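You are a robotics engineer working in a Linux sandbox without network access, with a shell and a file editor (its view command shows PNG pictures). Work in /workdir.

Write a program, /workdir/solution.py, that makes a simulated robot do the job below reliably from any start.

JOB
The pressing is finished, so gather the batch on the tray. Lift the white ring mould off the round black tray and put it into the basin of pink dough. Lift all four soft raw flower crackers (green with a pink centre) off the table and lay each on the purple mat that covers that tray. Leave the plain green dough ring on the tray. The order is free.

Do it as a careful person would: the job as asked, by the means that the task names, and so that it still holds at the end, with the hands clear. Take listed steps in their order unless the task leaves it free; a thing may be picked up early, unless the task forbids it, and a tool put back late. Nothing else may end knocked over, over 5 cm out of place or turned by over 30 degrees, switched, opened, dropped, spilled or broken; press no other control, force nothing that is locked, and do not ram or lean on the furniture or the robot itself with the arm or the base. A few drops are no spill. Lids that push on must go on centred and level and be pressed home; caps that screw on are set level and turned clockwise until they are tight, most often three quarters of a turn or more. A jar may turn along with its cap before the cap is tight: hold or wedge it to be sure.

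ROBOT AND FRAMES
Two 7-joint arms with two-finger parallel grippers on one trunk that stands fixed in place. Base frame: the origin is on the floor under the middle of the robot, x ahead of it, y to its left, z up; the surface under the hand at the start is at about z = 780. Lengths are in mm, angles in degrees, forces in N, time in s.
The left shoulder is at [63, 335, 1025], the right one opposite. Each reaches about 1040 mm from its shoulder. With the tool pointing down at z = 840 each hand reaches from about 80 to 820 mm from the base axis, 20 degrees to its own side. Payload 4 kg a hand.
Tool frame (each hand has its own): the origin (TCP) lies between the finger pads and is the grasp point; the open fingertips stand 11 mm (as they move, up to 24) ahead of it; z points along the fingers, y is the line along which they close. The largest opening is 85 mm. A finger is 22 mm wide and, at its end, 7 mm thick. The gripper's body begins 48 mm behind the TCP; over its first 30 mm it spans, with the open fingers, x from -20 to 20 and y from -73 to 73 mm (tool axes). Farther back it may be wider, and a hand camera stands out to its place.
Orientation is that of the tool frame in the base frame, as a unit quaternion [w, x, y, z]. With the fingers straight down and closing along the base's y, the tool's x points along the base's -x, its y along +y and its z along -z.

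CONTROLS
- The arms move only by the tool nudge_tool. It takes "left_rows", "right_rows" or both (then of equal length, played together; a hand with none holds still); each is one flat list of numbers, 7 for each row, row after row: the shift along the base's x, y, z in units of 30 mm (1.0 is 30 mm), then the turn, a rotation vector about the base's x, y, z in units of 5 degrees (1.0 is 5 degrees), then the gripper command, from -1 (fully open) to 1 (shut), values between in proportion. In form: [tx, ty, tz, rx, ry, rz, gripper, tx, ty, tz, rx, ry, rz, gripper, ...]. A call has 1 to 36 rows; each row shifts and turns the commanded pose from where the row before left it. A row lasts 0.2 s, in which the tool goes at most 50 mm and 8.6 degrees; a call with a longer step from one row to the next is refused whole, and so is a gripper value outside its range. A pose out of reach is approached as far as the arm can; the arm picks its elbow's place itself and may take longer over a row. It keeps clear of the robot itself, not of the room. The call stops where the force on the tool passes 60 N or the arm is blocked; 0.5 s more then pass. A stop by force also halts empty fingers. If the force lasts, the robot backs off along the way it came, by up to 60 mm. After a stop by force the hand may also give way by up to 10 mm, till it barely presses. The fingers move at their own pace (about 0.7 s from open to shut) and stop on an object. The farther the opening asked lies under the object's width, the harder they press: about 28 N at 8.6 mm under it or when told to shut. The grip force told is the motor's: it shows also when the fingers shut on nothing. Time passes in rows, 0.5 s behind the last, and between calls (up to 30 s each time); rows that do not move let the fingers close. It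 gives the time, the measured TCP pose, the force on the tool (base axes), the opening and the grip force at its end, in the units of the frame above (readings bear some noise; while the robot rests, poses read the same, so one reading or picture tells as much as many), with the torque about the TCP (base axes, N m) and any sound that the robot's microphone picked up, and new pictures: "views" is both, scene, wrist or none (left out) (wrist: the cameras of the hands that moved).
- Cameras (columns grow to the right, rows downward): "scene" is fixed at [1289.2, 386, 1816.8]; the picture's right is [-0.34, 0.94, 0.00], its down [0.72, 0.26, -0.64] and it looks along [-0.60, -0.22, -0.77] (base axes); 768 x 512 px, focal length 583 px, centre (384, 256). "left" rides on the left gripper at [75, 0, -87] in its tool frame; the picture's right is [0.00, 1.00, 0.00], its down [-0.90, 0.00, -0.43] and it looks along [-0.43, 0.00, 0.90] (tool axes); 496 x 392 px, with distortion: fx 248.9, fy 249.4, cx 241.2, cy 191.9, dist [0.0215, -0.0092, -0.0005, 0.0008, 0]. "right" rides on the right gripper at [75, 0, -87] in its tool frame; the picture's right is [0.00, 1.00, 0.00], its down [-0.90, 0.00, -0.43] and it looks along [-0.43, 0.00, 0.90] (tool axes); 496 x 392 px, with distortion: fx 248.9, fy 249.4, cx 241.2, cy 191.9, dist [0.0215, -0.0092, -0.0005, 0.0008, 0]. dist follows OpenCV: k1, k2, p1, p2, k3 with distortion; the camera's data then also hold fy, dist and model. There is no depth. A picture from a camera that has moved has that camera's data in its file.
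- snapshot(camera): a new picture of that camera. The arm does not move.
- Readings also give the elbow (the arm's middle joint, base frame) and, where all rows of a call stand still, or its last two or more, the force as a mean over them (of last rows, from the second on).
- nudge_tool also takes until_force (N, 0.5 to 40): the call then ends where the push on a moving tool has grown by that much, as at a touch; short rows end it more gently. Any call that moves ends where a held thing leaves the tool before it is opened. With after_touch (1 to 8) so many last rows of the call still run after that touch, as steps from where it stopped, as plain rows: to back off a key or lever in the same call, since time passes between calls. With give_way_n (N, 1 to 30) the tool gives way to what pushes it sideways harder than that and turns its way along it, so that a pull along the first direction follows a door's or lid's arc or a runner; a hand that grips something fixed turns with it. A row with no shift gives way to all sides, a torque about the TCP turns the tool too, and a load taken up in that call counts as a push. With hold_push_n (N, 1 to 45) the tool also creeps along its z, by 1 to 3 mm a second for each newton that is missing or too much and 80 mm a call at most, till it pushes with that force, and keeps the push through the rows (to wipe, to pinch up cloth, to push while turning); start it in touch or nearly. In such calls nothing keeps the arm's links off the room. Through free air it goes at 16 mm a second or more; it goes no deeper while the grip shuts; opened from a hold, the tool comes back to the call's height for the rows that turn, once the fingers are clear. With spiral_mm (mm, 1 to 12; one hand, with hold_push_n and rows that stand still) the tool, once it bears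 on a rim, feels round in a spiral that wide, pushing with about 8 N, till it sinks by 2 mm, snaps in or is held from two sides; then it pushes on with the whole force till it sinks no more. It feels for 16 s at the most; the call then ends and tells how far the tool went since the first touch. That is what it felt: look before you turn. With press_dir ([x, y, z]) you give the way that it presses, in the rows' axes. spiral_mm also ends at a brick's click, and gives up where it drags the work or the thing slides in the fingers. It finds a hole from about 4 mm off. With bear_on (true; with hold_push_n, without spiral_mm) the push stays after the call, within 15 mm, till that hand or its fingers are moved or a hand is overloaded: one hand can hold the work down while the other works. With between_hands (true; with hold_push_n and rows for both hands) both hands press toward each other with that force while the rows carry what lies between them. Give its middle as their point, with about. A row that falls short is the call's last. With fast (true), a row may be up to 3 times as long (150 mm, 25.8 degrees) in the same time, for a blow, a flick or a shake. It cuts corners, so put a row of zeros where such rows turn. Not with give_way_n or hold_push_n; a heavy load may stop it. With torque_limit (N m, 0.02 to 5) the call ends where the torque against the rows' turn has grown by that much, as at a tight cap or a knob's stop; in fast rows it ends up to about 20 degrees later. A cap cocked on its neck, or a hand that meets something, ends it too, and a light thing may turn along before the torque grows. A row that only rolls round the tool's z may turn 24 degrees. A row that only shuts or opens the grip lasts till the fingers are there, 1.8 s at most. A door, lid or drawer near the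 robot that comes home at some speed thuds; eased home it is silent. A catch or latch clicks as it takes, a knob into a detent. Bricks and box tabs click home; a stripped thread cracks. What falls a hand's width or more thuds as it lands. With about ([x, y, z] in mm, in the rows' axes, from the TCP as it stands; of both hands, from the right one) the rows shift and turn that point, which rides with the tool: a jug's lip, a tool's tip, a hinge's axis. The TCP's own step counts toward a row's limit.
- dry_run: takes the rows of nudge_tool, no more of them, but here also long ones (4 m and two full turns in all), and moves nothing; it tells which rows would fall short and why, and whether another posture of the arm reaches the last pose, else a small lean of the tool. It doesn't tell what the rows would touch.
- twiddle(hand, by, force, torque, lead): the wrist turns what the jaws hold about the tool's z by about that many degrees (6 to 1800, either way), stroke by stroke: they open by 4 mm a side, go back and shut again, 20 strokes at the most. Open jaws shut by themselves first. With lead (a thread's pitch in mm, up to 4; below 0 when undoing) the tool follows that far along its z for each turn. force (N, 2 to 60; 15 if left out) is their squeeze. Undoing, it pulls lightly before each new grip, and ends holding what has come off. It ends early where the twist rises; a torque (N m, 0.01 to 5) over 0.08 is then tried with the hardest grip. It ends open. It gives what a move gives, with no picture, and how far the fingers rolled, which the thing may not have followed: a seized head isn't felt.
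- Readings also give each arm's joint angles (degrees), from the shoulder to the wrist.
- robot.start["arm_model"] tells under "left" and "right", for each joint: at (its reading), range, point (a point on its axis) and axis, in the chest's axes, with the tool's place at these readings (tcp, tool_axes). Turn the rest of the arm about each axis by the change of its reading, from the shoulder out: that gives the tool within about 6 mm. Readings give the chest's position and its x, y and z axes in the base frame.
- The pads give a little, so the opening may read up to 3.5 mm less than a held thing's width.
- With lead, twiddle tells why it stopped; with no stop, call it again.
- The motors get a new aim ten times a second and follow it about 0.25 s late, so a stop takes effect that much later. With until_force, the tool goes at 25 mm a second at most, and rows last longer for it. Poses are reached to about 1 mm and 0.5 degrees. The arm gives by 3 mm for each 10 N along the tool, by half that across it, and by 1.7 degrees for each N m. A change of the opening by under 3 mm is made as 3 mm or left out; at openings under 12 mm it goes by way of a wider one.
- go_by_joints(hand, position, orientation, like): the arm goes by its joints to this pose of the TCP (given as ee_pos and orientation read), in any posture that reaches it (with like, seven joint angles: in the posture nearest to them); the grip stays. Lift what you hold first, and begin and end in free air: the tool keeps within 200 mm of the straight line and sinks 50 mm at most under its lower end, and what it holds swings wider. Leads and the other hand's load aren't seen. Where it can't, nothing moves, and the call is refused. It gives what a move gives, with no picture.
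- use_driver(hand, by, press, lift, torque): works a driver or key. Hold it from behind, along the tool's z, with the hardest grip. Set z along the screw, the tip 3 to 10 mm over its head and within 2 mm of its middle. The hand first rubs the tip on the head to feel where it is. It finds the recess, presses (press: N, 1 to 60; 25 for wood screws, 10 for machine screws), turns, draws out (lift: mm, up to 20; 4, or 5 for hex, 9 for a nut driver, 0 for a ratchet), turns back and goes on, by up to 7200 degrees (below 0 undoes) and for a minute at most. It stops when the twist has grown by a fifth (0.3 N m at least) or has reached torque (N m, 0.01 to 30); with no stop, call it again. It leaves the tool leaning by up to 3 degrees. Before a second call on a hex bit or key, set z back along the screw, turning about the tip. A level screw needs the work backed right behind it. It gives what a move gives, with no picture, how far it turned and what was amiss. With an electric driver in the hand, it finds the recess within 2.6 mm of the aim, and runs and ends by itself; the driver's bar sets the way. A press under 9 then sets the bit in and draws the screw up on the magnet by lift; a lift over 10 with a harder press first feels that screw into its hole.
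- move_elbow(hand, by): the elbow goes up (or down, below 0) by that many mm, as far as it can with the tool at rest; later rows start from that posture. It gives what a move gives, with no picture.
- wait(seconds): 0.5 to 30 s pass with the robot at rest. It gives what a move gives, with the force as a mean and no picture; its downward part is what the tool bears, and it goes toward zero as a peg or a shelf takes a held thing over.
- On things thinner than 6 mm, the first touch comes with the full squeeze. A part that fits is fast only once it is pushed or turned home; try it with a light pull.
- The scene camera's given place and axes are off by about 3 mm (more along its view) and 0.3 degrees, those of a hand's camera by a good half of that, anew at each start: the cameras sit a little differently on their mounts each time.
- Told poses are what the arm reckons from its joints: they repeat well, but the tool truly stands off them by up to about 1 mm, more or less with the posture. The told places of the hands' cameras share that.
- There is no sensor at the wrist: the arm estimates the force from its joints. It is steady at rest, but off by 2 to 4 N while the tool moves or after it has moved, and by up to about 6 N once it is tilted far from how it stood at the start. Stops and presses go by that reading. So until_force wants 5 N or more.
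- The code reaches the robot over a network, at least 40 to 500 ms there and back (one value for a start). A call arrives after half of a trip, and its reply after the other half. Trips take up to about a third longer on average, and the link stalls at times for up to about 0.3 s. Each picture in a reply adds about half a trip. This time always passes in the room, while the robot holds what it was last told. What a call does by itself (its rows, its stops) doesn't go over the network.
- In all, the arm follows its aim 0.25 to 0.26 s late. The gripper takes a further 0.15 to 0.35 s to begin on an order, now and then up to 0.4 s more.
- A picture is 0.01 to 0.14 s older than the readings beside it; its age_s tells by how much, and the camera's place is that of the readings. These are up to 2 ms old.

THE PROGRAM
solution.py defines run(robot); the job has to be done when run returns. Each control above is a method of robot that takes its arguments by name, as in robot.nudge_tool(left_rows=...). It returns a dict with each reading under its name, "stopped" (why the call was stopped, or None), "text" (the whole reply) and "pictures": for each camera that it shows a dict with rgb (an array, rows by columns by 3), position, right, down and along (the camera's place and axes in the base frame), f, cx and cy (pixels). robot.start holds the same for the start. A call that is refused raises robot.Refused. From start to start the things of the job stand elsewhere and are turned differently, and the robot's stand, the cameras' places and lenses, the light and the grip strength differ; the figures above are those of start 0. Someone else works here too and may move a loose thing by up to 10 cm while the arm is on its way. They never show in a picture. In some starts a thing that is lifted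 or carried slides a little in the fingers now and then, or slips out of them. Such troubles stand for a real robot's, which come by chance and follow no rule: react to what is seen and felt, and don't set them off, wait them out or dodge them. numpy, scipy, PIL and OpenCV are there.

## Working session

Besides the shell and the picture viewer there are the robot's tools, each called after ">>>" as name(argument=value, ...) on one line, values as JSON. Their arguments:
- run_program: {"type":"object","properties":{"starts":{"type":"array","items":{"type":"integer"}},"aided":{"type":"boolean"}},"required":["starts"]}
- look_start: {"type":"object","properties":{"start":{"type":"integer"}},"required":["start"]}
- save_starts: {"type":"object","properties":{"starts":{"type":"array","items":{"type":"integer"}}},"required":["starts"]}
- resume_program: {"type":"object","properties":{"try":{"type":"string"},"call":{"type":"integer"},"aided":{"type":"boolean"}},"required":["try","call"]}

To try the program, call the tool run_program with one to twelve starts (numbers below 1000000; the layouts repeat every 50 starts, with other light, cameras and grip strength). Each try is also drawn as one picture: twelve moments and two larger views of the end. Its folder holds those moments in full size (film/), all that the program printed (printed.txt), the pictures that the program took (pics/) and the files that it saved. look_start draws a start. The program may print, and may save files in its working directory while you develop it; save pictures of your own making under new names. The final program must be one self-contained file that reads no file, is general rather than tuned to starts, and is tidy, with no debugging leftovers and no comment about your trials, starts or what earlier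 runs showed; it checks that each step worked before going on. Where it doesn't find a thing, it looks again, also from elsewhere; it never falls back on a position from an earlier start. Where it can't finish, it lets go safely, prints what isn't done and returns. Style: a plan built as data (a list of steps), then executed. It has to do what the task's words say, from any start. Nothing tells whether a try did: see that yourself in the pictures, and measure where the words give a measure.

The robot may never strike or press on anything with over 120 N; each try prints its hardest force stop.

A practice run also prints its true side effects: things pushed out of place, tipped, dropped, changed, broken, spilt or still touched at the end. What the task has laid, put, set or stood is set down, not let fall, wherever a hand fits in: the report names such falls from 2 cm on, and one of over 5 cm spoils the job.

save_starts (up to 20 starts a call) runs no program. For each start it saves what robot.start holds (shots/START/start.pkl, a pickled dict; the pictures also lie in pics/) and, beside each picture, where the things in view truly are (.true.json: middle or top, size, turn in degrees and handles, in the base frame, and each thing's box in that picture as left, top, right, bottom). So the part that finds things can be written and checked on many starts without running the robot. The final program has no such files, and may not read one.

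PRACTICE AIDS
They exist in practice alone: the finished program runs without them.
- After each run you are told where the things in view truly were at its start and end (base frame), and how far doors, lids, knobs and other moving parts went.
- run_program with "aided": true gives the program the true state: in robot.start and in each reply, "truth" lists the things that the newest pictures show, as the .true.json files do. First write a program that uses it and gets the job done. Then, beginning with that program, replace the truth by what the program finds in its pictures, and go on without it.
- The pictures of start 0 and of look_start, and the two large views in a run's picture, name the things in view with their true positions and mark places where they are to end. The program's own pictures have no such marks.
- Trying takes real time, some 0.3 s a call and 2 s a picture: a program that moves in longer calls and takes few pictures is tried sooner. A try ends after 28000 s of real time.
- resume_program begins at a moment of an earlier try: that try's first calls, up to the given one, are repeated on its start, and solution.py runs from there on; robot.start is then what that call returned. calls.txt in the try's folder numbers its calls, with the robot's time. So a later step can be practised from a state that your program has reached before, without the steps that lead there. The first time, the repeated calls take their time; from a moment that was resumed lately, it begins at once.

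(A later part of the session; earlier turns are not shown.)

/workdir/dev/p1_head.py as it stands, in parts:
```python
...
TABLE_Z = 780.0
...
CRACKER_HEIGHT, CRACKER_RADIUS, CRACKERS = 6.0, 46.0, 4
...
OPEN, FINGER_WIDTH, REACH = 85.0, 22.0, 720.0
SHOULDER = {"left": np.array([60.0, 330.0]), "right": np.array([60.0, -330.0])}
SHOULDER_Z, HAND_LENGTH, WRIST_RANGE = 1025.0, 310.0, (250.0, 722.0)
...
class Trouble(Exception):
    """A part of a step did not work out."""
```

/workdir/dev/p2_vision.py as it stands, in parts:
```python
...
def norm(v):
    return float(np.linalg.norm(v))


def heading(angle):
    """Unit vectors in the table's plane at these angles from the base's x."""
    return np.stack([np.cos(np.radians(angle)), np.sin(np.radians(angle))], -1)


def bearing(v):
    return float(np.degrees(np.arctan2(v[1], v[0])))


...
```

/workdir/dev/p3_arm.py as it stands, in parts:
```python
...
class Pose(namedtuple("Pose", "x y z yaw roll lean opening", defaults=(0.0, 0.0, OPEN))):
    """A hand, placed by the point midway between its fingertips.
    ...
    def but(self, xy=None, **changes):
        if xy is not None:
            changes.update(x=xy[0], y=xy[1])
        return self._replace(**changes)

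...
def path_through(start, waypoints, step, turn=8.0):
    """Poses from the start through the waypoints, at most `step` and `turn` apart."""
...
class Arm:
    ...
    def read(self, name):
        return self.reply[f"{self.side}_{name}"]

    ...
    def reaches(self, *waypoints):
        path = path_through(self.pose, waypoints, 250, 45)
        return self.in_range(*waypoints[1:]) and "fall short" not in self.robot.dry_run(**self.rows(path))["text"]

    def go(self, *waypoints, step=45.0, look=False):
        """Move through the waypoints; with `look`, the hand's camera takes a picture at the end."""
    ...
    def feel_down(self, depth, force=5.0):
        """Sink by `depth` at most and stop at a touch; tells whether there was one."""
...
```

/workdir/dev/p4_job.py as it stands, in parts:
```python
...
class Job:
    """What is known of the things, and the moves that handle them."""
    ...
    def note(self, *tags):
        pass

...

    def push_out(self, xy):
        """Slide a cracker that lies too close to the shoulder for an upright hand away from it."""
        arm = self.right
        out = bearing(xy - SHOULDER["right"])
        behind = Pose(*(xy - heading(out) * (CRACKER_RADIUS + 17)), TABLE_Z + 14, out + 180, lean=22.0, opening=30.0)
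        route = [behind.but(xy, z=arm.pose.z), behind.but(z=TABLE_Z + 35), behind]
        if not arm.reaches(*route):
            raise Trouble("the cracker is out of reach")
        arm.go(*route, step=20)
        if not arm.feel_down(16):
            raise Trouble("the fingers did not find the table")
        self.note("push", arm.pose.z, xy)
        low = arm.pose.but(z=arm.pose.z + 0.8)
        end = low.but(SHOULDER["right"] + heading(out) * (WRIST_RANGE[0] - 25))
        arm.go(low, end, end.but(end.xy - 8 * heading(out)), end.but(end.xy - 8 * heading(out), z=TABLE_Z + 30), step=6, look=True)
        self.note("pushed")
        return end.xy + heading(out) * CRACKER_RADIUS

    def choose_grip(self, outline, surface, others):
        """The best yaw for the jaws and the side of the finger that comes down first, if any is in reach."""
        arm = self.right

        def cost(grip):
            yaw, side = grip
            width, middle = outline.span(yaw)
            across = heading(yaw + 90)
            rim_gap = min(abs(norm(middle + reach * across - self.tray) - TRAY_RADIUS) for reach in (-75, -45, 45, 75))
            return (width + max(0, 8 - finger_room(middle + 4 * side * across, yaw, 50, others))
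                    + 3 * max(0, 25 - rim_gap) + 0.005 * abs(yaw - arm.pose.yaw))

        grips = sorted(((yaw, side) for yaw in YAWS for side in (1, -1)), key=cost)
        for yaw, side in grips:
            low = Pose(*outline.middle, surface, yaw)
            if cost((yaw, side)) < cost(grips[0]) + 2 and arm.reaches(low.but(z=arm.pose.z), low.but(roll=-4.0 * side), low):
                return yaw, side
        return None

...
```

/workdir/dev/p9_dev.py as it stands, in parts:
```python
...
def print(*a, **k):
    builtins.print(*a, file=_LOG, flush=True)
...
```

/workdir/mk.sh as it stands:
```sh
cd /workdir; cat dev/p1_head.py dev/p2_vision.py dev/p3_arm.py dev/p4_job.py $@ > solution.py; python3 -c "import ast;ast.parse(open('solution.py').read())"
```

```bash
cd /workdir && python3 - <<'E'
s=open('dev/p4_job.py').read()
a=s.index('    def push_out('); b=s.index('    def choose_grip(')
s=s[:a]+'''    def push_out(self, xy):
        """With the back of a finger, slide a cracker that lies too close to the shoulder away from it."""
        arm = self.right
        out = bearing(xy - SHOULDER["right"])
        side = 1 if out < 0 else -1
        behind = Pose(*(xy - heading(out) * (CRACKER_RADIUS + 17)), TABLE_Z + 12, out + 180 + 88 * side, -22.0 * side, opening=0.0)
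        route = [behind.but(xy, z=arm.pose.z), behind.but(z=TABLE_Z + 35), behind]
        if not arm.reaches(*route):
            raise Trouble("the cracker is out of reach")
        arm.go(*route, step=20)
        if not arm.feel_down(16):
            raise Trouble("the fingers did not find the table")
        self.note("push", arm.pose.z, xy)
        low = arm.pose.but(z=arm.pose.z + 0.8)
        end = SHOULDER["right"] + heading(out) * (WRIST_RANGE[0] - 20)
        back = low.but(end - 15 * heading(out))
        arm.go(low, low.but(end), back, back.but(z=TABLE_Z + 30), step=6)
        self.note("pushed")
        return end + heading(out) * CRACKER_RADIUS

'''+s[b:]
open('dev/p4_job.py','w').write(s)
E
cat > dev/p8_drop.py <<'E'

_go = Arm.go
_state = {}
def _dropping_go(self, *waypoints, step=45.0, look=False):
    if "rng" not in _state:
        _state["rng"] = np.random.default_rng(int(abs(self.robot.start["left_ee_pos"][0]) * 10) + DROP_SEED)
        _state.update(DROPS)
    far = norm(waypoints[-1].xy - self.pose.xy) > 200
    if self.load and far and _state.get(self.load, 0) > 0 and not _state.get("just"):
        _state[self.load] -= 1; _state["just"] = True
        path = path_through(self.pose, waypoints, step)
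        if self.load == "cracker":
            tray = _state["job"].tray; want = _state["rng"].uniform(*DROP_RANGE)
            path = path_through(self.pose, waypoints, 10)
            k = int(np.argmin([abs(norm(p.xy - tray) - want) for p in path]))
            _go(self, path[k], step=step)
        else:
            k = int(_state["rng"].uniform(0.05, 1) * len(path))
            _go(self, *path[:k + 1], step=step)
        keep = self.pose.opening
        try: _go(self, *[self.pose.but(opening=OPEN if self.load == "cracker" else 25.0)] * 6)
        except Trouble: pass
        if self.load == "cracker" and _state["rng"].random() < 0.7:
            for d in (1, -1, 1, -1):
                self.robot.nudge_tool(right_rows=[0, 0, 1.0, 0, 0, 0, -1, 0, 0, -1.0, 0, 0, 0, -1, 0, 0, 0, 0, 0, 0, -1], fast=True)
        _go(self, *[self.pose.but(opening=keep)] * 5, look=True)
        name = "ring mould" if self.load == "mould" else "raw flower cracker"
        print("EMULATED drop at", np.round(self.pose[:3]), [t["centre"] for t in self.reply.get("truth", []) if t["name"] == name])
        raise Trouble("emulated slip")
    if self.load and far and self.pose.z < 1000: _state["just"] = _state.get("just") and self.pose.opening > 0 and False
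    return _go(self, *waypoints, step=step, look=look)
Arm.go = _dropping_go
_init = Job.__init__
def _new_init(self, robot):
    _init(self, robot); _state["job"] = self
Job.__init__ = _new_init
E
printf 'DROPS = {"mould": 1, "cracker": 2}; DROP_SEED = 0; DROP_RANGE = (130, 290)\n' > dev/p8_cfg.py; sh mk.sh dev/p9_dev.py dev/p8_cfg.py dev/p8_drop.py
```

```text
(no output)
```

>>> run_program(starts=[4,15,16,17,18,19], aided=true)

```text
start 4: the program ran to its end; ended at 284 s after 147 calls; force stops 0; side effects: ring was pushed out of place; picture: runs/023_start4/film.png
truly, at the start (base frame, mm): ring mould middle [244.0, 35.0, 842.0], turned 169.0 degrees; pink dough basin middle [684.0, 500.0, 863.0], turned -90.0 degrees; raw flower cracker middle [252.0, -285.0, 784.0]; round tray top top [349.0, 58.0, 832.0], turned -90.0 degrees; raw flower cracker middle [261.0, -399.0, 784.0]; raw flower cracker middle [385.0, -256.0, 785.0]; raw flower cracker middle [400.0, -399.0, 784.0]; net mat middle [348.0, 58.0, 834.0], its own corners [[218.0, 207.0, 834.0], [196.0, -74.0, 834.0], [478.0, -92.0, 834.0], [483.0, 204.0, 834.0]], 100% lying open; net mat middle [353.0, 62.0, 833.0], its own corners [[211.0, 208.0, 833.0], [220.0, -94.0, 833.0], [495.0, -84.0, 833.0], [485.0, 216.0, 833.0]], 100% lying open; net mat middle [340.0, 53.0, 835.0], its own corners [[200.0, 193.0, 835.0], [202.0, -85.0, 835.0], [462.0, -101.0, 835.0], [479.0, 192.0, 835.0]], 100% lying open; round footed tray middle [349.0, 58.0, 806.0], turned -90.0 degrees; green dough ring middle [336.0, 192.0, 839.0]
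truly, at the end (base frame, mm): ring mould middle [743.0, 544.0, 793.0], turned 167.0 degrees; pink dough basin middle [684.0, 500.0, 863.0], turned -90.0 degrees; raw flower cracker middle [305.0, -201.0, 785.0]; round tray top top [349.0, 58.0, 832.0], turned -90.0 degrees; raw flower cracker middle [261.0, -399.0, 784.0]; raw flower cracker middle [282.0, 100.0, 841.0]; raw flower cracker middle [398.0, -106.0, 841.0]; pink dough paddle middle [553.0, 487.0, 893.0], turned 29.0 degrees; pink dough plunger middle [292.0, 459.0, 815.0], turned 16.0 degrees; pink dough press middle [288.0, 472.0, 813.0], turned 16.0 degrees; green dough paddle middle [266.0, 676.0, 932.0], turned 121.0 degrees; bamboo stick middle [399.0, 451.0, 782.0], turned -86.0 degrees; packing strap offcut middle [462.0, 386.0, 780.0], its own corners [[365.0, 369.0, 780.0], [359.0, 352.0, 780.0], [564.0, 405.0, 780.0], [560.0, 419.0, 780.0]], 100% lying open; pink dough middle [624.0, 484.0, 806.0]; green dough middle [386.0, 761.0, 844.0]; green dough plunger middle [448.0, 829.0, 935.0], turned 103.0 degrees

start 15: the program ran to its end; ended at 152 s after 58 calls; force stops 0; side effects: mould was dropped, not set down; ring mould was let fall 16 cm into its place; picture: runs/023_start15/film.png
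truly, at the start (base frame, mm): ring mould middle [360.0, -49.0, 843.0], turned 18.0 degrees; pink dough basin middle [734.0, 450.0, 863.0], turned -90.0 degrees; raw flower cracker middle [302.0, -335.0, 784.0]; round tray top top [399.0, 8.0, 832.0], turned -90.0 degrees; raw flower cracker middle [311.0, -449.0, 784.0]; raw flower cracker middle [435.0, -306.0, 785.0]; raw flower cracker middle [450.0, -449.0, 784.0]; net mat middle [403.0, 12.0, 833.0], its own corners [[261.0, 158.0, 833.0], [270.0, -144.0, 833.0], [545.0, -134.0, 833.0], [535.0, 166.0, 833.0]], 100% lying open; net mat middle [398.0, 8.0, 834.0], its own corners [[268.0, 157.0, 834.0], [246.0, -124.0, 834.0], [528.0, -142.0, 834.0], [533.0, 154.0, 834.0]], 100% lying open; net mat middle [390.0, 3.0, 835.0], its own corners [[250.0, 143.0, 835.0], [252.0, -135.0, 835.0], [512.0, -151.0, 835.0], [529.0, 142.0, 835.0]], 100% lying open; round footed tray middle [399.0, 8.0, 806.0], turned -90.0 degrees; green dough ring middle [386.0, 142.0, 839.0]
truly, at the end (base frame, mm): pink dough basin middle [734.0, 450.0, 863.0], turned -90.0 degrees; raw flower cracker middle [302.0, -335.0, 784.0]; round tray top top [399.0, 8.0, 832.0], turned -90.0 degrees; raw flower cracker middle [311.0, -449.0, 784.0]; raw flower cracker middle [435.0, -306.0, 785.0]; raw flower cracker middle [450.0, -449.0, 784.0]; green dough paddle middle [316.0, 626.0, 932.0], turned 121.0 degrees; pink dough plunger middle [342.0, 409.0, 815.0], turned 16.0 degrees; pink dough press middle [338.0, 422.0, 813.0], turned 16.0 degrees; pink dough paddle middle [602.0, 437.0, 894.0], turned 29.0 degrees; bamboo stick middle [449.0, 401.0, 782.0], turned -86.0 degrees; packing strap offcut middle [512.0, 336.0, 780.0],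 its own corners [[415.0, 319.0, 780.0], [409.0, 302.0, 780.0], [614.0, 355.0, 780.0], [610.0, 369.0, 780.0]], 100% lying open; green dough middle [436.0, 711.0, 844.0]; green dough plunger middle [498.0, 779.0, 935.0], turned 103.0 degrees; green dough basin middle [426.0, 757.0, 863.0], turned -90.0 degrees; pink dough middle [674.0, 434.0, 806.0]

start 16: the program ran to its end; ended at 306 s after 159 calls; force stops 0; side effects: mould was dropped, not set down; ring mould was let fall 16 cm into its place; picture: runs/023_start16/film.png
truly, at the start (base frame, mm): ring mould middle [449.0, -6.0, 844.0], turned 160.0 degrees; pink dough basin middle [734.0, 500.0, 863.0], turned -90.0 degrees; raw flower cracker middle [302.0, -285.0, 784.0]; round tray top top [399.0, 58.0, 832.0], turned -90.0 degrees; raw flower cracker middle [311.0, -399.0, 784.0]; raw flower cracker middle [435.0, -256.0, 785.0]; raw flower cracker middle [450.0, -399.0, 784.0]; net mat middle [390.0, 53.0, 835.0], its own corners [[250.0, 193.0, 835.0], [252.0, -85.0, 835.0], [512.0, -101.0, 835.0], [529.0, 192.0, 835.0]], 100% lying open; net mat middle [398.0, 58.0, 834.0], its own corners [[268.0, 207.0, 834.0], [246.0, -74.0, 834.0], [528.0, -92.0, 834.0], [533.0, 204.0, 834.0]], 100% lying open; net mat middle [403.0, 62.0, 833.0], its own corners [[261.0, 208.0, 833.0], [270.0, -94.0, 833.0], [545.0, -84.0, 833.0], [535.0, 216.0, 833.0]], 100% lying open; round footed tray middle [399.0, 58.0, 806.0], turned -90.0 degrees; green dough ring middle [386.0, 192.0, 839.0]
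truly, at the end (base frame, mm): ring mould middle [698.0, 425.0, 834.0], turned 162.0 degrees; pink dough basin middle [734.0, 500.0, 863.0], turned -90.0 degrees; raw flower cracker middle [453.0, -10.0, 842.0]; round tray top top [399.0, 58.0, 832.0], turned -90.0 degrees; raw flower cracker middle [487.0, 102.0, 840.0]; raw flower cracker middle [326.0, 99.0, 841.0]; raw flower cracker middle [355.0, -8.0, 841.0]; pink dough plunger middle [342.0, 459.0, 815.0], turned 16.0 degrees; pink dough press middle [338.0, 472.0, 813.0], turned 16.0 degrees; green dough paddle middle [316.0, 676.0, 932.0], turned 121.0 degrees; pink dough paddle middle [602.0, 486.0, 894.0], turned 29.0 degrees; packing strap offcut middle [512.0, 386.0, 780.0], its own corners [[415.0, 369.0, 780.0], [409.0, 352.0, 780.0], [614.0, 405.0, 780.0], [610.0, 419.0, 780.0]], 100% lying open; green dough ring middle [388.0, 190.0, 839.0]; pink dough middle [674.0, 484.0, 806.0]; green dough middle [436.0, 761.0, 844.0]; green dough plunger middle [498.0, 829.0, 935.0], turned 103.0 degrees

start 17: the program ran to its end; ended at 154 s after 79 calls; force stops 0; side effects: mould was dropped, not set down; ring mould was let fall 9 cm into its place; picture: runs/023_start17/film.png
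truly, at the start (base frame, mm): ring mould middle [510.0, 9.0, 842.0], turned 75.0 degrees; pink dough basin middle [734.0, 500.0, 863.0], turned -90.0 degrees; raw flower cracker middle [302.0, -285.0, 784.0]; round tray top top [399.0, 58.0, 832.0], turned -90.0 degrees; raw flower cracker middle [311.0, -399.0, 784.0]; raw flower cracker middle [435.0, -256.0, 785.0]; raw flower cracker middle [450.0, -399.0, 784.0]; net mat middle [398.0, 58.0, 834.0], its own corners [[268.0, 207.0, 834.0], [246.0, -74.0, 834.0], [528.0, -92.0, 834.0], [533.0, 204.0, 834.0]], 100% lying open; net mat middle [390.0, 53.0, 835.0], its own corners [[250.0, 193.0, 835.0], [252.0, -85.0, 835.0], [513.0, -101.0, 835.0], [529.0, 192.0, 835.0]], 100% lying open; net mat middle [403.0, 62.0, 833.0], its own corners [[261.0, 208.0, 833.0], [270.0, -94.0, 833.0], [545.0, -84.0, 833.0], [535.0, 216.0, 833.0]], 100% lying open; round footed tray middle [399.0, 58.0, 806.0], turned -90.0 degrees; green dough ring middle [386.0, 192.0, 839.0]
truly, at the end (base frame, mm): ring mould middle [568.0, 153.0, 843.0], turned 81.0 degrees; pink dough basin middle [734.0, 500.0, 863.0], turned -90.0 degrees; raw flower cracker middle [302.0, -285.0, 784.0]; round tray top top [399.0, 58.0, 832.0], turned -90.0 degrees; raw flower cracker middle [311.0, -399.0, 784.0]; raw flower cracker middle [435.0, -256.0, 785.0]; raw flower cracker middle [450.0, -399.0, 784.0]; pink dough plunger middle [342.0, 459.0, 815.0], turned 16.0 degrees; pink dough press middle [338.0, 472.0, 813.0], turned 16.0 degrees; green dough paddle middle [316.0, 676.0, 932.0], turned 121.0 degrees; pink dough paddle middle [602.0, 487.0, 893.0], turned 29.0 degrees; bamboo stick middle [449.0, 451.0, 782.0], turned -86.0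 degrees; packing strap offcut middle [512.0, 386.0, 780.0], its own corners [[415.0, 369.0, 780.0], [409.0, 352.0, 780.0], [614.0, 405.0, 780.0], [610.0, 419.0, 780.0]], 100% lying open; green dough ring middle [390.0, 188.0, 839.0]; pink dough middle [674.0, 484.0, 806.0]; green dough middle [436.0, 761.0, 844.0]

start 18: the program ran to its end; ended at 150 s after 70 calls; force stops 0; side effects: mould was dropped, not set down; ring mould was let fall 16 cm into its place; picture: runs/023_start18/film.png
truly, at the start (base frame, mm): ring mould middle [299.0, -42.0, 844.0], turned 28.0 degrees; pink dough basin middle [734.0, 450.0, 863.0], turned -90.0 degrees; raw flower cracker middle [302.0, -335.0, 784.0]; round tray top top [399.0, 8.0, 832.0], turned -90.0 degrees; raw flower cracker middle [311.0, -449.0, 784.0]; raw flower cracker middle [435.0, -306.0, 785.0]; raw flower cracker middle [450.0, -449.0, 784.0]; net mat middle [390.0, 3.0, 836.0], its own corners [[250.0, 142.0, 835.0], [252.0, -134.0, 835.0], [512.0, -151.0, 835.0], [529.0, 142.0, 835.0]], 100% lying open; net mat middle [398.0, 8.0, 834.0], its own corners [[268.0, 157.0, 834.0], [246.0, -123.0, 834.0], [528.0, -142.0, 834.0], [533.0, 154.0, 834.0]], 100% lying open; net mat middle [403.0, 12.0, 833.0], its own corners [[261.0, 158.0, 833.0], [270.0, -144.0, 833.0], [545.0, -134.0, 833.0], [535.0, 166.0, 833.0]], 100% lying open; round footed tray middle [399.0, 8.0, 806.0], turned -90.0 degrees; green dough ring middle [386.0, 142.0, 839.0]
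truly, at the end (base frame, mm): ring mould middle [508.0, 201.0, 824.0], turned -89.0 degrees; pink dough basin middle [734.0, 450.0, 863.0], turned -90.0 degrees; raw flower cracker middle [302.0, -335.0, 784.0]; round tray top top [399.0, 8.0, 832.0], turned -90.0 degrees; raw flower cracker middle [311.0, -449.0, 784.0]; raw flower cracker middle [435.0, -306.0, 785.0]; raw flower cracker middle [450.0, -449.0, 784.0]; green dough paddle middle [316.0, 626.0, 932.0], turned 121.0 degrees; pink dough plunger middle [342.0, 409.0, 815.0], turned 16.0 degrees; pink dough press middle [338.0, 422.0, 813.0], turned 16.0 degrees; pink dough paddle middle [602.0, 437.0, 893.0], turned 29.0 degrees; bamboo stick middle [449.0, 401.0, 782.0], turned -86.0 degrees; packing strap offcut middle [512.0, 336.0, 780.0], its own corners [[415.0, 319.0, 780.0], [409.0, 302.0, 780.0], [614.0, 355.0, 780.0], [610.0, 369.0, 780.0]], 100% lying open; green dough middle [436.0, 711.0, 844.0]; green dough plunger middle [498.0, 779.0, 935.0], turned 103.0 degrees; green dough basin middle [426.0, 757.0, 863.0], turned -90.0 degrees

start 19: the program ran to its end; ended at 135 s after 58 calls; force stops 0; side effects: mould was dropped, not set down; ring mould was let fall 20 cm into its place; picture: runs/023_start19/film.png
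truly, at the start (base frame, mm): ring mould middle [372.0, -21.0, 843.0], turned -127.0 degrees; pink dough basin middle [734.0, 450.0, 863.0], turned -90.0 degrees; raw flower cracker middle [302.0, -335.0, 784.0]; round tray top top [399.0, 8.0, 832.0], turned -90.0 degrees; raw flower cracker middle [311.0, -449.0, 784.0]; raw flower cracker middle [435.0, -306.0, 785.0]; raw flower cracker middle [450.0, -449.0, 784.0]; net mat middle [390.0, 3.0, 835.0], its own corners [[250.0, 143.0, 835.0], [252.0, -135.0, 835.0], [513.0, -151.0, 835.0], [529.0, 142.0, 835.0]], 100% lying open; net mat middle [398.0, 8.0, 834.0], its own corners [[268.0, 157.0, 834.0], [246.0, -124.0, 834.0], [528.0, -142.0, 834.0], [533.0, 154.0, 834.0]], 100% lying open; net mat middle [403.0, 12.0, 833.0], its own corners [[261.0, 158.0, 833.0], [270.0, -144.0, 833.0], [545.0, -134.0, 833.0], [535.0, 166.0, 833.0]], 100% lying open; round footed tray middle [399.0, 8.0, 806.0], turned -90.0 degrees; green dough ring middle [386.0, 142.0, 839.0]
truly, at the end (base frame, mm): ring mould middle [562.0, 248.0, 789.0], turned -122.0 degrees; pink dough basin middle [734.0, 450.0, 863.0], turned -90.0 degrees; raw flower cracker middle [302.0, -335.0, 784.0]; round tray top top [399.0, 8.0, 832.0], turned -90.0 degrees; raw flower cracker middle [311.0, -449.0, 784.0]; raw flower cracker middle [435.0, -306.0, 785.0]; raw flower cracker middle [450.0, -449.0, 784.0]; green dough paddle middle [316.0, 626.0, 932.0], turned 121.0 degrees; pink dough plunger middle [342.0, 409.0, 815.0], turned 16.0 degrees; pink dough press middle [338.0, 422.0, 813.0], turned 16.0 degrees; pink dough paddle middle [602.0, 437.0, 893.0], turned 29.0 degrees; bamboo stick middle [449.0, 401.0, 782.0], turned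 -86.0 degrees; packing strap offcut middle [512.0, 336.0, 780.0], its own corners [[415.0, 319.0, 780.0], [409.0, 302.0, 780.0], [614.0, 355.0, 780.0], [610.0, 369.0, 780.0]], 100% lying open; green dough middle [436.0, 711.0, 844.0]; green dough plunger middle [498.0, 779.0, 935.0], turned 103.0 degrees; green dough basin middle [426.0, 757.0, 863.0], turned -90.0 degrees
```

```bash
cd /workdir; for d in runs/023_*; do echo == $d; grep -v "^  " $d/log.txt | cut -c1-200; tail -3 $d/printed.txt; done
```

```text
== runs/023_start15
EMULATED drop at [648. 290. 998.] [[750.0, 310.0, 833.0]]
the mould lies in the basin: emulated slip
the mould lies in the basin: the mould is not to be seen
the mould lies in the basin: the mould is not to be seen
the mould lies in the basin: the mould is not to be seen
Not done: the mould lies in the basin
== runs/023_start16
EMULATED drop at [707. 393. 998.] [[698.0, 425.0, 834.0]]
the mould lies in the basin: emulated slip
EMULATED drop at [ 462. -170.  861.] [[302.0, -285.0, 784.0], [311.0, -399.0, 784.0], [326.0, 99.0, 841.0], [538.0, -149.0, 786.0]]
cracker 2 lies on the mat: emulated slip
EMULATED drop at [ 400. -105.  861.] [[401.0, -109.0, 847.0], [487.0, 102.0, 840.0], [326.0, 99.0, 841.0], [538.0, -149.0, 786.0]]
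cracker 3 lies on the mat: emulated slip
== runs/023_start17
EMULATED drop at [578. 112. 954.] [[568.0, 153.0, 843.0]]
the mould lies in the basin: emulated slip
the mould lies in the basin: the mould is no longer where it was
the mould lies in the basin: the mould is no longer where it was
the mould lies in the basin: the mould is no longer where it was
Not done: the mould lies in the basin
== runs/023_start18
the mould lies in the basin: stopped in row 5 (left hand): the held thing left the tool; the commanded pose is now the measured one
EMULATED drop at [564. 220. 998.] [[508.0, 201.0, 824.0]]
the mould lies in the basin: emulated slip
the mould lies in the basin: the mould is not to be seen
the mould lies in the basin: the mould is not to be seen
Not done: the mould lies in the basin
== runs/023_start19
EMULATED drop at [573. 208. 998.] [[562.0, 248.0, 789.0]]
the mould lies in the basin: emulated slip
the mould lies in the basin: the mould is not to be seen
the mould lies in the basin: the mould is not to be seen
the mould lies in the basin: the mould is not to be seen
Not done: the mould lies in the basin
== runs/023_start4
EMULATED drop at [404. 161. 958.] [[398.0, 193.0, 849.0]]
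the mould lies in the basin: emulated slip
EMULATED drop at [ 330. -114.  861.] [[252.0, -285.0, 784.0], [261.0, -399.0, 784.0], [332.0, -114.0, 851.0], [400.0, -399.0, 784.0]]
cracker 1 lies on the mat: emulated slip
letting go: the tray is not to be seen
EMULATED drop at [ 381. -107.  861.] [[252.0, -285.0, 784.0], [261.0, -399.0, 784.0], [282.0, 100.0, 841.0], [398.0, -106.0, 841.0]]
cracker 1 lies on the mat: emulated slip
cracker 1 lies on the mat: the cracker does not lie flat between the fingers
Not done: cracker 1 lies on the mat
```

```bash
cd /workdir && cat mk.sh && wc -l dev/p*.py && cat dev/p1_head.py
```

```text
cd /workdir; cat dev/p1_head.py dev/p2_vision.py dev/p3_arm.py dev/p4_job.py $@ > solution.py; python3 -c "import ast;ast.parse(open('solution.py').read())"
   39 dev/p1_head.py
  217 dev/p2_vision.py
  150 dev/p3_arm.py
  473 dev/p4_job.py
    1 dev/p8_cfg.py
   36 dev/p8_drop.py
   34 dev/p8_exp.py
   32 dev/p9_dev.py
  982 total
"""Put the ring mould into the basin of pink dough and lay the four crackers on the tray.

Lengths are in mm and angles in degrees, in the robot's base frame.
"""
from collections import namedtuple

import cv2
import numpy as np
from scipy import ndimage
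from scipy.spatial.transform import Rotation

# Sizes of the things; heights are above what they stand on.
TABLE_Z = 780.0
MAT_HEIGHT, MAT_RADIUS, TRAY_RADIUS = 56.0, 198.0, 212.0
MOULD_HEIGHT, MOULD_RADIUS = 16.0, 47.3
BASIN_HEIGHT, BASIN_RADIUS, FLOOR_HEIGHT, FLOOR_RADIUS = 163.0, 213.0, 7.0, 128.0
CRACKER_HEIGHT, CRACKER_RADIUS, CRACKERS = 6.0, 46.0, 4
MAT_Z = TABLE_Z + MAT_HEIGHT

# The robot and the part of the table in front of it.
OPEN, FINGER_WIDTH, REACH = 85.0, 22.0, 720.0
SHOULDER = {"left": np.array([60.0, 330.0]), "right": np.array([60.0, -330.0])}
SHOULDER_Z, HAND_LENGTH, WRIST_RANGE = 1025.0, 310.0, (250.0, 722.0)
REST = {"left": np.array([400.0, 450.0]), "right": np.array([400.0, -450.0])}
REST_JOINTS = [-19.0, 10.0, 0.0, 90.0, 0.0, 80.0, 19.0]
YAWS = np.arange(100.0, 281.0, 10.0)
HIGH_Z, REST_Z = TABLE_Z + 300, TABLE_Z + 340
WORK_CENTRE, WORK_HALF = np.array([550.0, 0.0]), 800.0

# How the things are handled.
CRACKER_GRIP, STRIP_ROLL = 57.5, 20.0
SPOT_RADIUS, LAID_RADIUS = 90.0, 120.0
OVER_RIM_Z = TABLE_Z + BASIN_HEIGHT + 55
TRIES = 4
CARRY_Z = MAT_Z + 25


class Trouble(Exception):
    """A part of a step did not work out."""
```

```bash
cd /workdir && cat dev/p2_vision.py
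```

```text
# ---------------------------------------------------------------- pictures

def norm(v):
    return float(np.linalg.norm(v))


def heading(angle):
    """Unit vectors in the table's plane at these angles from the base's x."""
    return np.stack([np.cos(np.radians(angle)), np.sin(np.radians(angle))], -1)


def bearing(v):
    return float(np.degrees(np.arctan2(v[1], v[0])))


def project(picture, points):
    """Column and row of base-frame points in a picture (NaN where they are far out of view)."""
    d = np.asarray(points, float) - picture["position"]
    depth = d @ picture["along"]
    depth = np.where(depth < 1, np.nan, depth)
    x, y = d @ picture["right"] / depth, d @ picture["down"] / depth
    if picture.get("dist") is not None:
        k1, k2, p1, p2, k3 = picture["dist"]
        r2 = x * x + y * y
        r2 = np.where(r2 > 3, np.nan, r2)
        gain = 1 + k1 * r2 + k2 * r2 ** 2 + k3 * r2 ** 3
        x, y = (x * gain + 2 * p1 * x * y + p2 * (r2 + 2 * x * x),
                y * gain + p1 * (r2 + 2 * y * y) + 2 * p2 * x * y)
    return np.stack([picture["cx"] + picture["f"] * x,
                     picture["cy"] + picture.get("fy", picture["f"]) * y], -1)


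class TopView:
    """A picture redrawn as a square map of the level plane at height z, `cell` mm to a pixel."""

    def __init__(self, picture, centre, half, z, cell, blur=0.0):
        count = int(2 * half / cell) | 1
        axis = (np.arange(count) - count // 2) * cell
        self.cell = cell
        self.xy = np.stack(np.meshgrid(centre[0] + axis, centre[1] + axis, indexing="ij"), -1)
        pixels = project(picture, np.dstack([self.xy, np.full((count, count), z)]))
        u, v = np.nan_to_num(pixels, nan=-9.0).astype(np.float32).transpose(2, 0, 1)
        rows, columns = picture["rgb"].shape[:2]
        self.seen = (u >= 0) & (u <= columns - 1) & (v >= 0) & (v <= rows - 1)
        rgb = cv2.remap(np.asarray(picture["rgb"], np.float32), u, v, cv2.INTER_LINEAR)
        if blur:
            rgb = cv2.GaussianBlur(rgb, (0, 0), blur / cell)
        self.r, self.g, self.b = rgb.transpose(2, 0, 1)

    @property
    def green(self):
        return (self.g - self.r > 0.15 * (self.g + 10)) & (self.g - self.b > 0.3 * (self.g + 10))

    @property
    def pink(self):
        return np.minimum(self.r, self.b) - self.g > 0.2 * (np.maximum(self.r, self.b) + 10)

    @property
    def teal(self):
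        return (self.g - self.r > 0.2 * (self.g + 10)) & (self.b > self.r) & (self.b < 1.1 * self.g)

    @property
    def wood(self):
        return (self.r - self.b > 0.2 * (self.r + 10)) & (self.g > self.b)

    @property
    def dark(self):
        return np.maximum(np.maximum(self.r, self.g), self.b) < 75

    def share(self, mask, inner, outer):
        """For a ring around each pixel, the part of it that is seen to lie in the mask."""
        reach = int(outer / self.cell) + 1
        radius = np.hypot(*np.mgrid[-reach:reach + 1, -reach:reach + 1]) * self.cell
        kernel = ((radius >= inner) & (radius <= outer)).astype(np.float32)
        return cv2.filter2D((mask * self.seen).astype(np.float32), -1, kernel / kernel.sum(),
                            borderType=cv2.BORDER_CONSTANT)

    def sample(self, values, points):
        index = (np.asarray(points) - self.xy[0, 0]) / self.cell
        return ndimage.map_coordinates(np.asarray(values, np.float32),
                                       [index[..., 0], index[..., 1]], order=1)

    def within(self, centre, radius):
        return np.linalg.norm(self.xy - centre, axis=-1) < radius

    def best(self, score):
        index = np.unravel_index(np.argmax(score), score.shape)
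        return self.xy[index].copy(), float(score[index])


def find_tray(pictures):
    """Middle of the raised purple mat with a black rim; mats on the table do not line up there."""
    total = seen = dough = 0
    for picture in pictures:
        view = TopView(picture, WORK_CENTRE, WORK_HALF, MAT_Z, 4)
        mat = view.r - view.g > 0.15 * (view.r + 10)
        rim = MAT_RADIUS + 4, TRAY_RADIUS
        total += (view.share(view.pink | view.green, 0, MAT_RADIUS - 20) * 0.5
                  + view.share(mat, MAT_RADIUS - 14, MAT_RADIUS - 2) - view.share(mat, *rim)
                  + view.share(view.dark, *rim) * 0.5)
        seen += view.share(view.seen, *rim)
        dough += view.share(view.green, 0, MAT_RADIUS - 10)
    centre, score = view.best(total / np.maximum(seen, 0.8) * (dough > 0.02))
    return centre if score > 0.85 else None


def find_basin(picture):
    """Middle of the green basin that holds pink dough."""
    view = TopView(picture, WORK_CENTRE, WORK_HALF, TABLE_Z + BASIN_HEIGHT, 4)
    rim = (view.share(view.teal, BASIN_RADIUS - 16, BASIN_RADIUS - 2)
           - view.share(view.teal, BASIN_RADIUS + 2, BASIN_RADIUS + 16))
    seen = view.share(view.seen, BASIN_RADIUS - 16, BASIN_RADIUS + 16)
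    dough = view.share(view.pink * 1.0 - view.green, 0, BASIN_RADIUS - 10)
    centre, score = view.best(rim / np.maximum(seen, 0.6) * (dough > 0.03))
    return centre if score > 0.5 else None


def find_bare_floor(picture, basin):
    """The place on the basin's floor that is farthest from the dough, the paddle and the wall."""
    view = TopView(picture, basin, FLOOR_RADIUS + 10, TABLE_Z + FLOOR_HEIGHT + 10, 2, blur=2)
    taken = ndimage.binary_opening(view.pink | view.wood, iterations=6) | ~view.seen
    return view.best(ndimage.distance_transform_edt(~taken & view.within(basin, FLOOR_RADIUS)) * view.cell)


def mould_score(picture, centre, half, z, cell):
    """How well a thin white circle of the mould's size fits around each point of a top view."""
    view = TopView(picture, centre, half + MOULD_RADIUS + 10, z, cell, blur=0.7)
    light = np.log(view.g + 25)
    size = light.shape[::-1]

    def shifted(image, by):
        matrix = np.array([[1, 0, -by[1] / cell], [0, 1, -by[0] / cell]], np.float32)
        return cv2.warpAffine(image, matrix, size)

    seen = ndimage.binary_erosion(view.seen, iterations=int(8 / cell))
    total, spokes = 0, heading(np.arange(0, 180, 7.5))
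    for spoke in spokes:
        ridge = light - np.maximum(shifted(light, 6 * spoke), shifted(light, -6 * spoke))
        ridge = (np.clip(ridge / 0.3, 0, 1) * seen).astype(np.float32)
        total += shifted(ridge, MOULD_RADIUS * spoke) + shifted(ridge, -MOULD_RADIUS * spoke)
    return view, total / (2 * len(spokes)) * view.within(centre, half)


def find_mould(pictures, centre, half, z, cell=1.5):
    """Middle of the mould's upper rim, looked for at height z within `half` of the centre."""
    scores = [mould_score(picture, centre, half, z, cell) for picture in pictures]
    view = scores[0][0]
    slack = 1 if len(pictures) == 1 else int(6 / cell) | 1
    total = sum(ndimage.maximum_filter(score, slack) + 0.2 * score for _, score in scores)
    return view.best(total / (1.2 * len(pictures)))


def mat_change(before, after, mould):
    """The part of the bare mat round the mould that differs between two pictures from one place."""
    old, new = [TopView(picture, mould, 150, MAT_Z, 1.0, blur=0.5) for picture in (before, after)]
    bare = ndimage.binary_erosion(ndimage.binary_closing(old.pink & new.pink, iterations=3) & old.seen, iterations=6)
    eye = after["position"]
    for height in (0, 20, 40, 60):
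        bare &= np.linalg.norm(old.xy + (eye[:2] - old.xy) * height / (eye[2] - MAT_Z) - mould, axis=-1) > MOULD_RADIUS + 8
    bare &= old.within(mould, 150)
    if not bare.any():
        return 0.0
    change = np.log((new.r + new.b + 60) / (old.r + old.b + 60))
    change = np.minimum(np.abs(change - np.median(change[bare])), 0.2)
    return float(np.mean(cv2.GaussianBlur(change, (0, 0), 3)[bare] > 0.06))


def find_rounds(picture, centre, half, z):
    """Middles of the cracker-sized green rounds in a picture, taken to lie at height z."""
    view = TopView(picture, centre, half, z, 2, blur=2)
    green = view.green
    score = (view.share(green, 28, 41) + 0.2 * view.share(view.pink | green, 0, 22)
             - 0.7 * view.share(green, 51, 58))
    found = []
    while True:
        middle, best = view.best(score)
        if best < 0.65:
            return found
        found.append(middle)
        score[view.within(middle, 60)] = 0


class Outline(namedtuple("Outline", "middle edge")):
    """A cracker's middle and points round its edge."""

    def span(self, yaw):
        """The width that jaws at this yaw meet, and the point midway between those two edges."""
        reach = self.edge - self.middle
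        across = reach[np.abs(reach @ heading(yaw)) <= FINGER_WIDTH / 2 + 1] @ heading(yaw + 90)
        low, high = across.min(initial=0.0), across.max(initial=0.0)
        low, high = (low if low < -20 else -high), (high if high > 20 else -low)
        return high - low, self.middle + heading(yaw + 90) * (high + low) / 2


def find_outline(picture, near, z):
    """The outline, at height z, of the green round that lies within 35 mm of `near`."""
    view = TopView(picture, near, 105, z, 0.75, blur=0.75)
    green = ndimage.binary_closing(view.green, iterations=2)
    middle, score = view.best((view.share(green, 28, 41) - 0.5 * view.share(green, 51, 58)) * view.within(near, 35))
    if score < 0.5:
        return None
    body = green | view.within(middle, 31)
    body = ndimage.binary_closing(body | ndimage.binary_fill_holes(body) & (view.pink | view.dark), iterations=3)
    spokes, radii = heading(np.arange(0, 360, 5.0)), np.arange(15, 62, 0.5)
    for _ in range(3):
        outside = view.sample(body, middle + spokes[:, None] * radii[:, None]) < 0.5
        radius = radii[np.argmax(outside, 1)] - 0.25
        free = outside.any(1)
        free &= free.any() and np.abs(radius - np.median(radius[free])) < 9
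        if free.mean() < 0.4:
            return None
        edge = (middle + spokes * radius[:, None])[free]
        radius = np.where(free, radius, np.median(radius[free]))
        middle = middle + 2 * np.mean(spokes * radius[:, None], 0)
    return Outline(middle, edge)
```

```bash
cd /workdir && cat dev/p3_arm.py
```

```text
# ---------------------------------------------------------------- arms

class Pose(namedtuple("Pose", "x y z yaw roll lean opening", defaults=(0.0, 0.0, OPEN))):
    """A hand, placed by the point midway between its fingertips.

    At yaw 0 the jaws close along the base's y and the camera looks along x. Roll raises the finger
    on the +y side; lean points the fingers the way that the camera looks.
    """

    @property
    def xy(self):
        return np.array(self[:2])

    @property
    def rotation(self):
        return Rotation.from_euler("ZXY", [self.yaw, self.roll, 180 - self.lean], degrees=True)

    @property
    def tcp(self):
        """The fingers swing on links, so their tips stand farther ahead as they close."""
        ahead = np.sqrt(57.15 ** 2 - (self.opening / 2 - 5.4) ** 2) - 32.5
        return np.array(self[:3]) - self.rotation.apply([0, 0, ahead])

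    def but(self, xy=None, **changes):
        if xy is not None:
            changes.update(x=xy[0], y=xy[1])
        return self._replace(**changes)

    def fingertip(self, side):
        """Inner edge of the fingertip on the tool's +y (side 1) or -y (side -1)."""
        return np.array(self[:3]) + self.rotation.apply([0, side * self.opening / 2, 0])

    def with_fingertip(self, side, point):
        x, y, z = np.array(self[:3]) + point - self.fingertip(side)
        return self.but(x=x, y=y, z=z)

    def blend(self, other, count):
        return [Pose(*values) for values in np.linspace(self, other, count + 1)[1:]]


def turn_between(a, b):
    return np.degrees((b.rotation * a.rotation.inv()).as_rotvec())


def path_through(start, waypoints, step, turn=8.0):
    """Poses from the start through the waypoints, at most `step` and `turn` apart."""
    path = [start]
    for goal in waypoints:
        last = path[-1]
        count = max(norm(goal.tcp - last.tcp) / step, np.abs(np.subtract(goal, last)[3:6]).sum() / turn)
        path += last.blend(goal, max(1, int(np.ceil(count - 1e-6))))
    return path[1:]


class Arm:
    def __init__(self, robot, side):
        self.robot, self.side, self.reply = robot, side, robot.start
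        self.pose = Pose(0.0, 0.0, 0.0, 0.0)
        self.pose = self.measured()
        self.picture = self.load = None

    def read(self, name):
        return self.reply[f"{self.side}_{name}"]

    def measured(self):
        w, x, y, z = self.read("orientation")
        level = Rotation.from_quat([x, y, z, w]) * Rotation.from_euler("y", -180, degrees=True)
        yaw, roll, pitch = level.as_euler("ZXY", degrees=True)
        yaw += 360 * round((self.pose.yaw - yaw) / 360)
        pose = Pose(0.0, 0.0, 0.0, yaw, roll, -pitch, self.pose.opening)
        x, y, z = np.array(self.read("ee_pos")) - pose.tcp
        return pose.but(x=x, y=y, z=z)

    def rows(self, path):
        values = []
        for a, b in zip([self.pose] + path, path):
            values += [*(b.tcp - a.tcp) / 30, *turn_between(a, b) / 5, np.clip(1 - 2 * b.opening / OPEN, -1, 1)]
        return {f"{self.side}_rows": [float(v) for v in values]}

    def in_range(self, *poses):
        """Whether these poses leave the elbow neither stretched nor folded to its end."""
        wrists = [pose.tcp - pose.rotation.apply([0, 0, HAND_LENGTH]) for pose in poses]
        return all(WRIST_RANGE[0] < norm(wrist - [*SHOULDER[self.side], SHOULDER_Z]) < WRIST_RANGE[1] for wrist in wrists)

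    def reaches(self, *waypoints):
        path = path_through(self.pose, waypoints, 250, 45)
        return self.in_range(*waypoints[1:]) and "fall short" not in self.robot.dry_run(**self.rows(path))["text"]

    def go(self, *waypoints, step=45.0, look=False):
        """Move through the waypoints; with `look`, the hand's camera takes a picture at the end."""
        path = path_through(self.pose, waypoints, step)
        while path:
            part, path = path[:36], path[36:]
            self.reply = self.robot.nudge_tool(**self.rows(part), views="wrist" if look and not path else "none")
            self.pose, now = part[-1], self.measured()
            if self.reply["stopped"] or "out of reach" in self.reply["text"]:
                self.pose = now
                raise Trouble(self.reply["stopped"] or f"the {self.side} hand fell short of its goal")
        if look:
            pictures = self.reply["pictures"]
            if self.side not in pictures:
                pictures = self.robot.snapshot(camera=self.side)["pictures"]
            self.picture = pictures[self.side]

    def feel_down(self, depth, force=5.0):
        """Sink by `depth` at most and stop at a touch; tells whether there was one."""
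        path = path_through(self.pose, [self.pose.but(z=self.pose.z - depth)], 3.0)
        for first in range(0, len(path), 36):
            part = path[first:first + 36]
            self.reply = self.robot.nudge_tool(**self.rows(part), until_force=force)
            self.pose = part[-1]
            if self.reply["stopped"]:
                self.pose = self.pose.but(z=self.measured().z)
                return True
        return False

    def jaw_path(self, opening, start=None):
        """Poses that work the jaws slowly while the fingertips keep their height."""
        start = start or self.pose
        count = max(1, int(abs(opening - start.opening) / 3.8))
        return start.blend(start.but(opening=opening), count)

    def rest(self):
        """Rise, and go aside into a posture that leaves every joint room to turn."""
        rest = Pose(*REST[self.side], REST_Z, 180.0, opening=self.pose.opening)
        if self.pose.z < HIGH_Z:
            inward = (SHOULDER[self.side] - self.pose.xy) * 0.1
            self.go(self.pose.but(z=max(self.pose.z, MAT_Z + 90)), self.pose.but(self.pose.xy + inward, z=HIGH_Z))
        x, y, z, w = rest.rotation.as_quat()
        self.reply = self.robot.go_by_joints(hand=self.side, position=rest.tcp.tolist(),
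                                             orientation=[w, x, y, z], like=REST_JOINTS)
        self.pose = rest
        if self.reply["stopped"] or norm(self.measured().tcp - rest.tcp) > 10:
            self.pose = self.measured()
            raise Trouble(f"the {self.side} arm did not reach its resting place")

    def look_over(self, xy, z=HIGH_Z, yaw=None):
        """Look down on a place with open jaws from this height; gives the picture."""
        yaw = self.pose.yaw if yaw is None else yaw
        clear = MAT_Z + 60
        start = self.pose.but(z=max(self.pose.z, clear))
        for yaw in sorted(YAWS[::3], key=lambda other: abs(other - yaw)):
            view = Pose(*(xy - heading(yaw) * 0.17 * (z - TABLE_Z)), z, yaw)
            route = [start, view.but(z=max(z, clear)), view]
            if self.reaches(*route):
                self.go(*route, look=True)
                return self.picture
        raise Trouble(f"the {self.side} hand cannot look at {np.round(xy)}")
```

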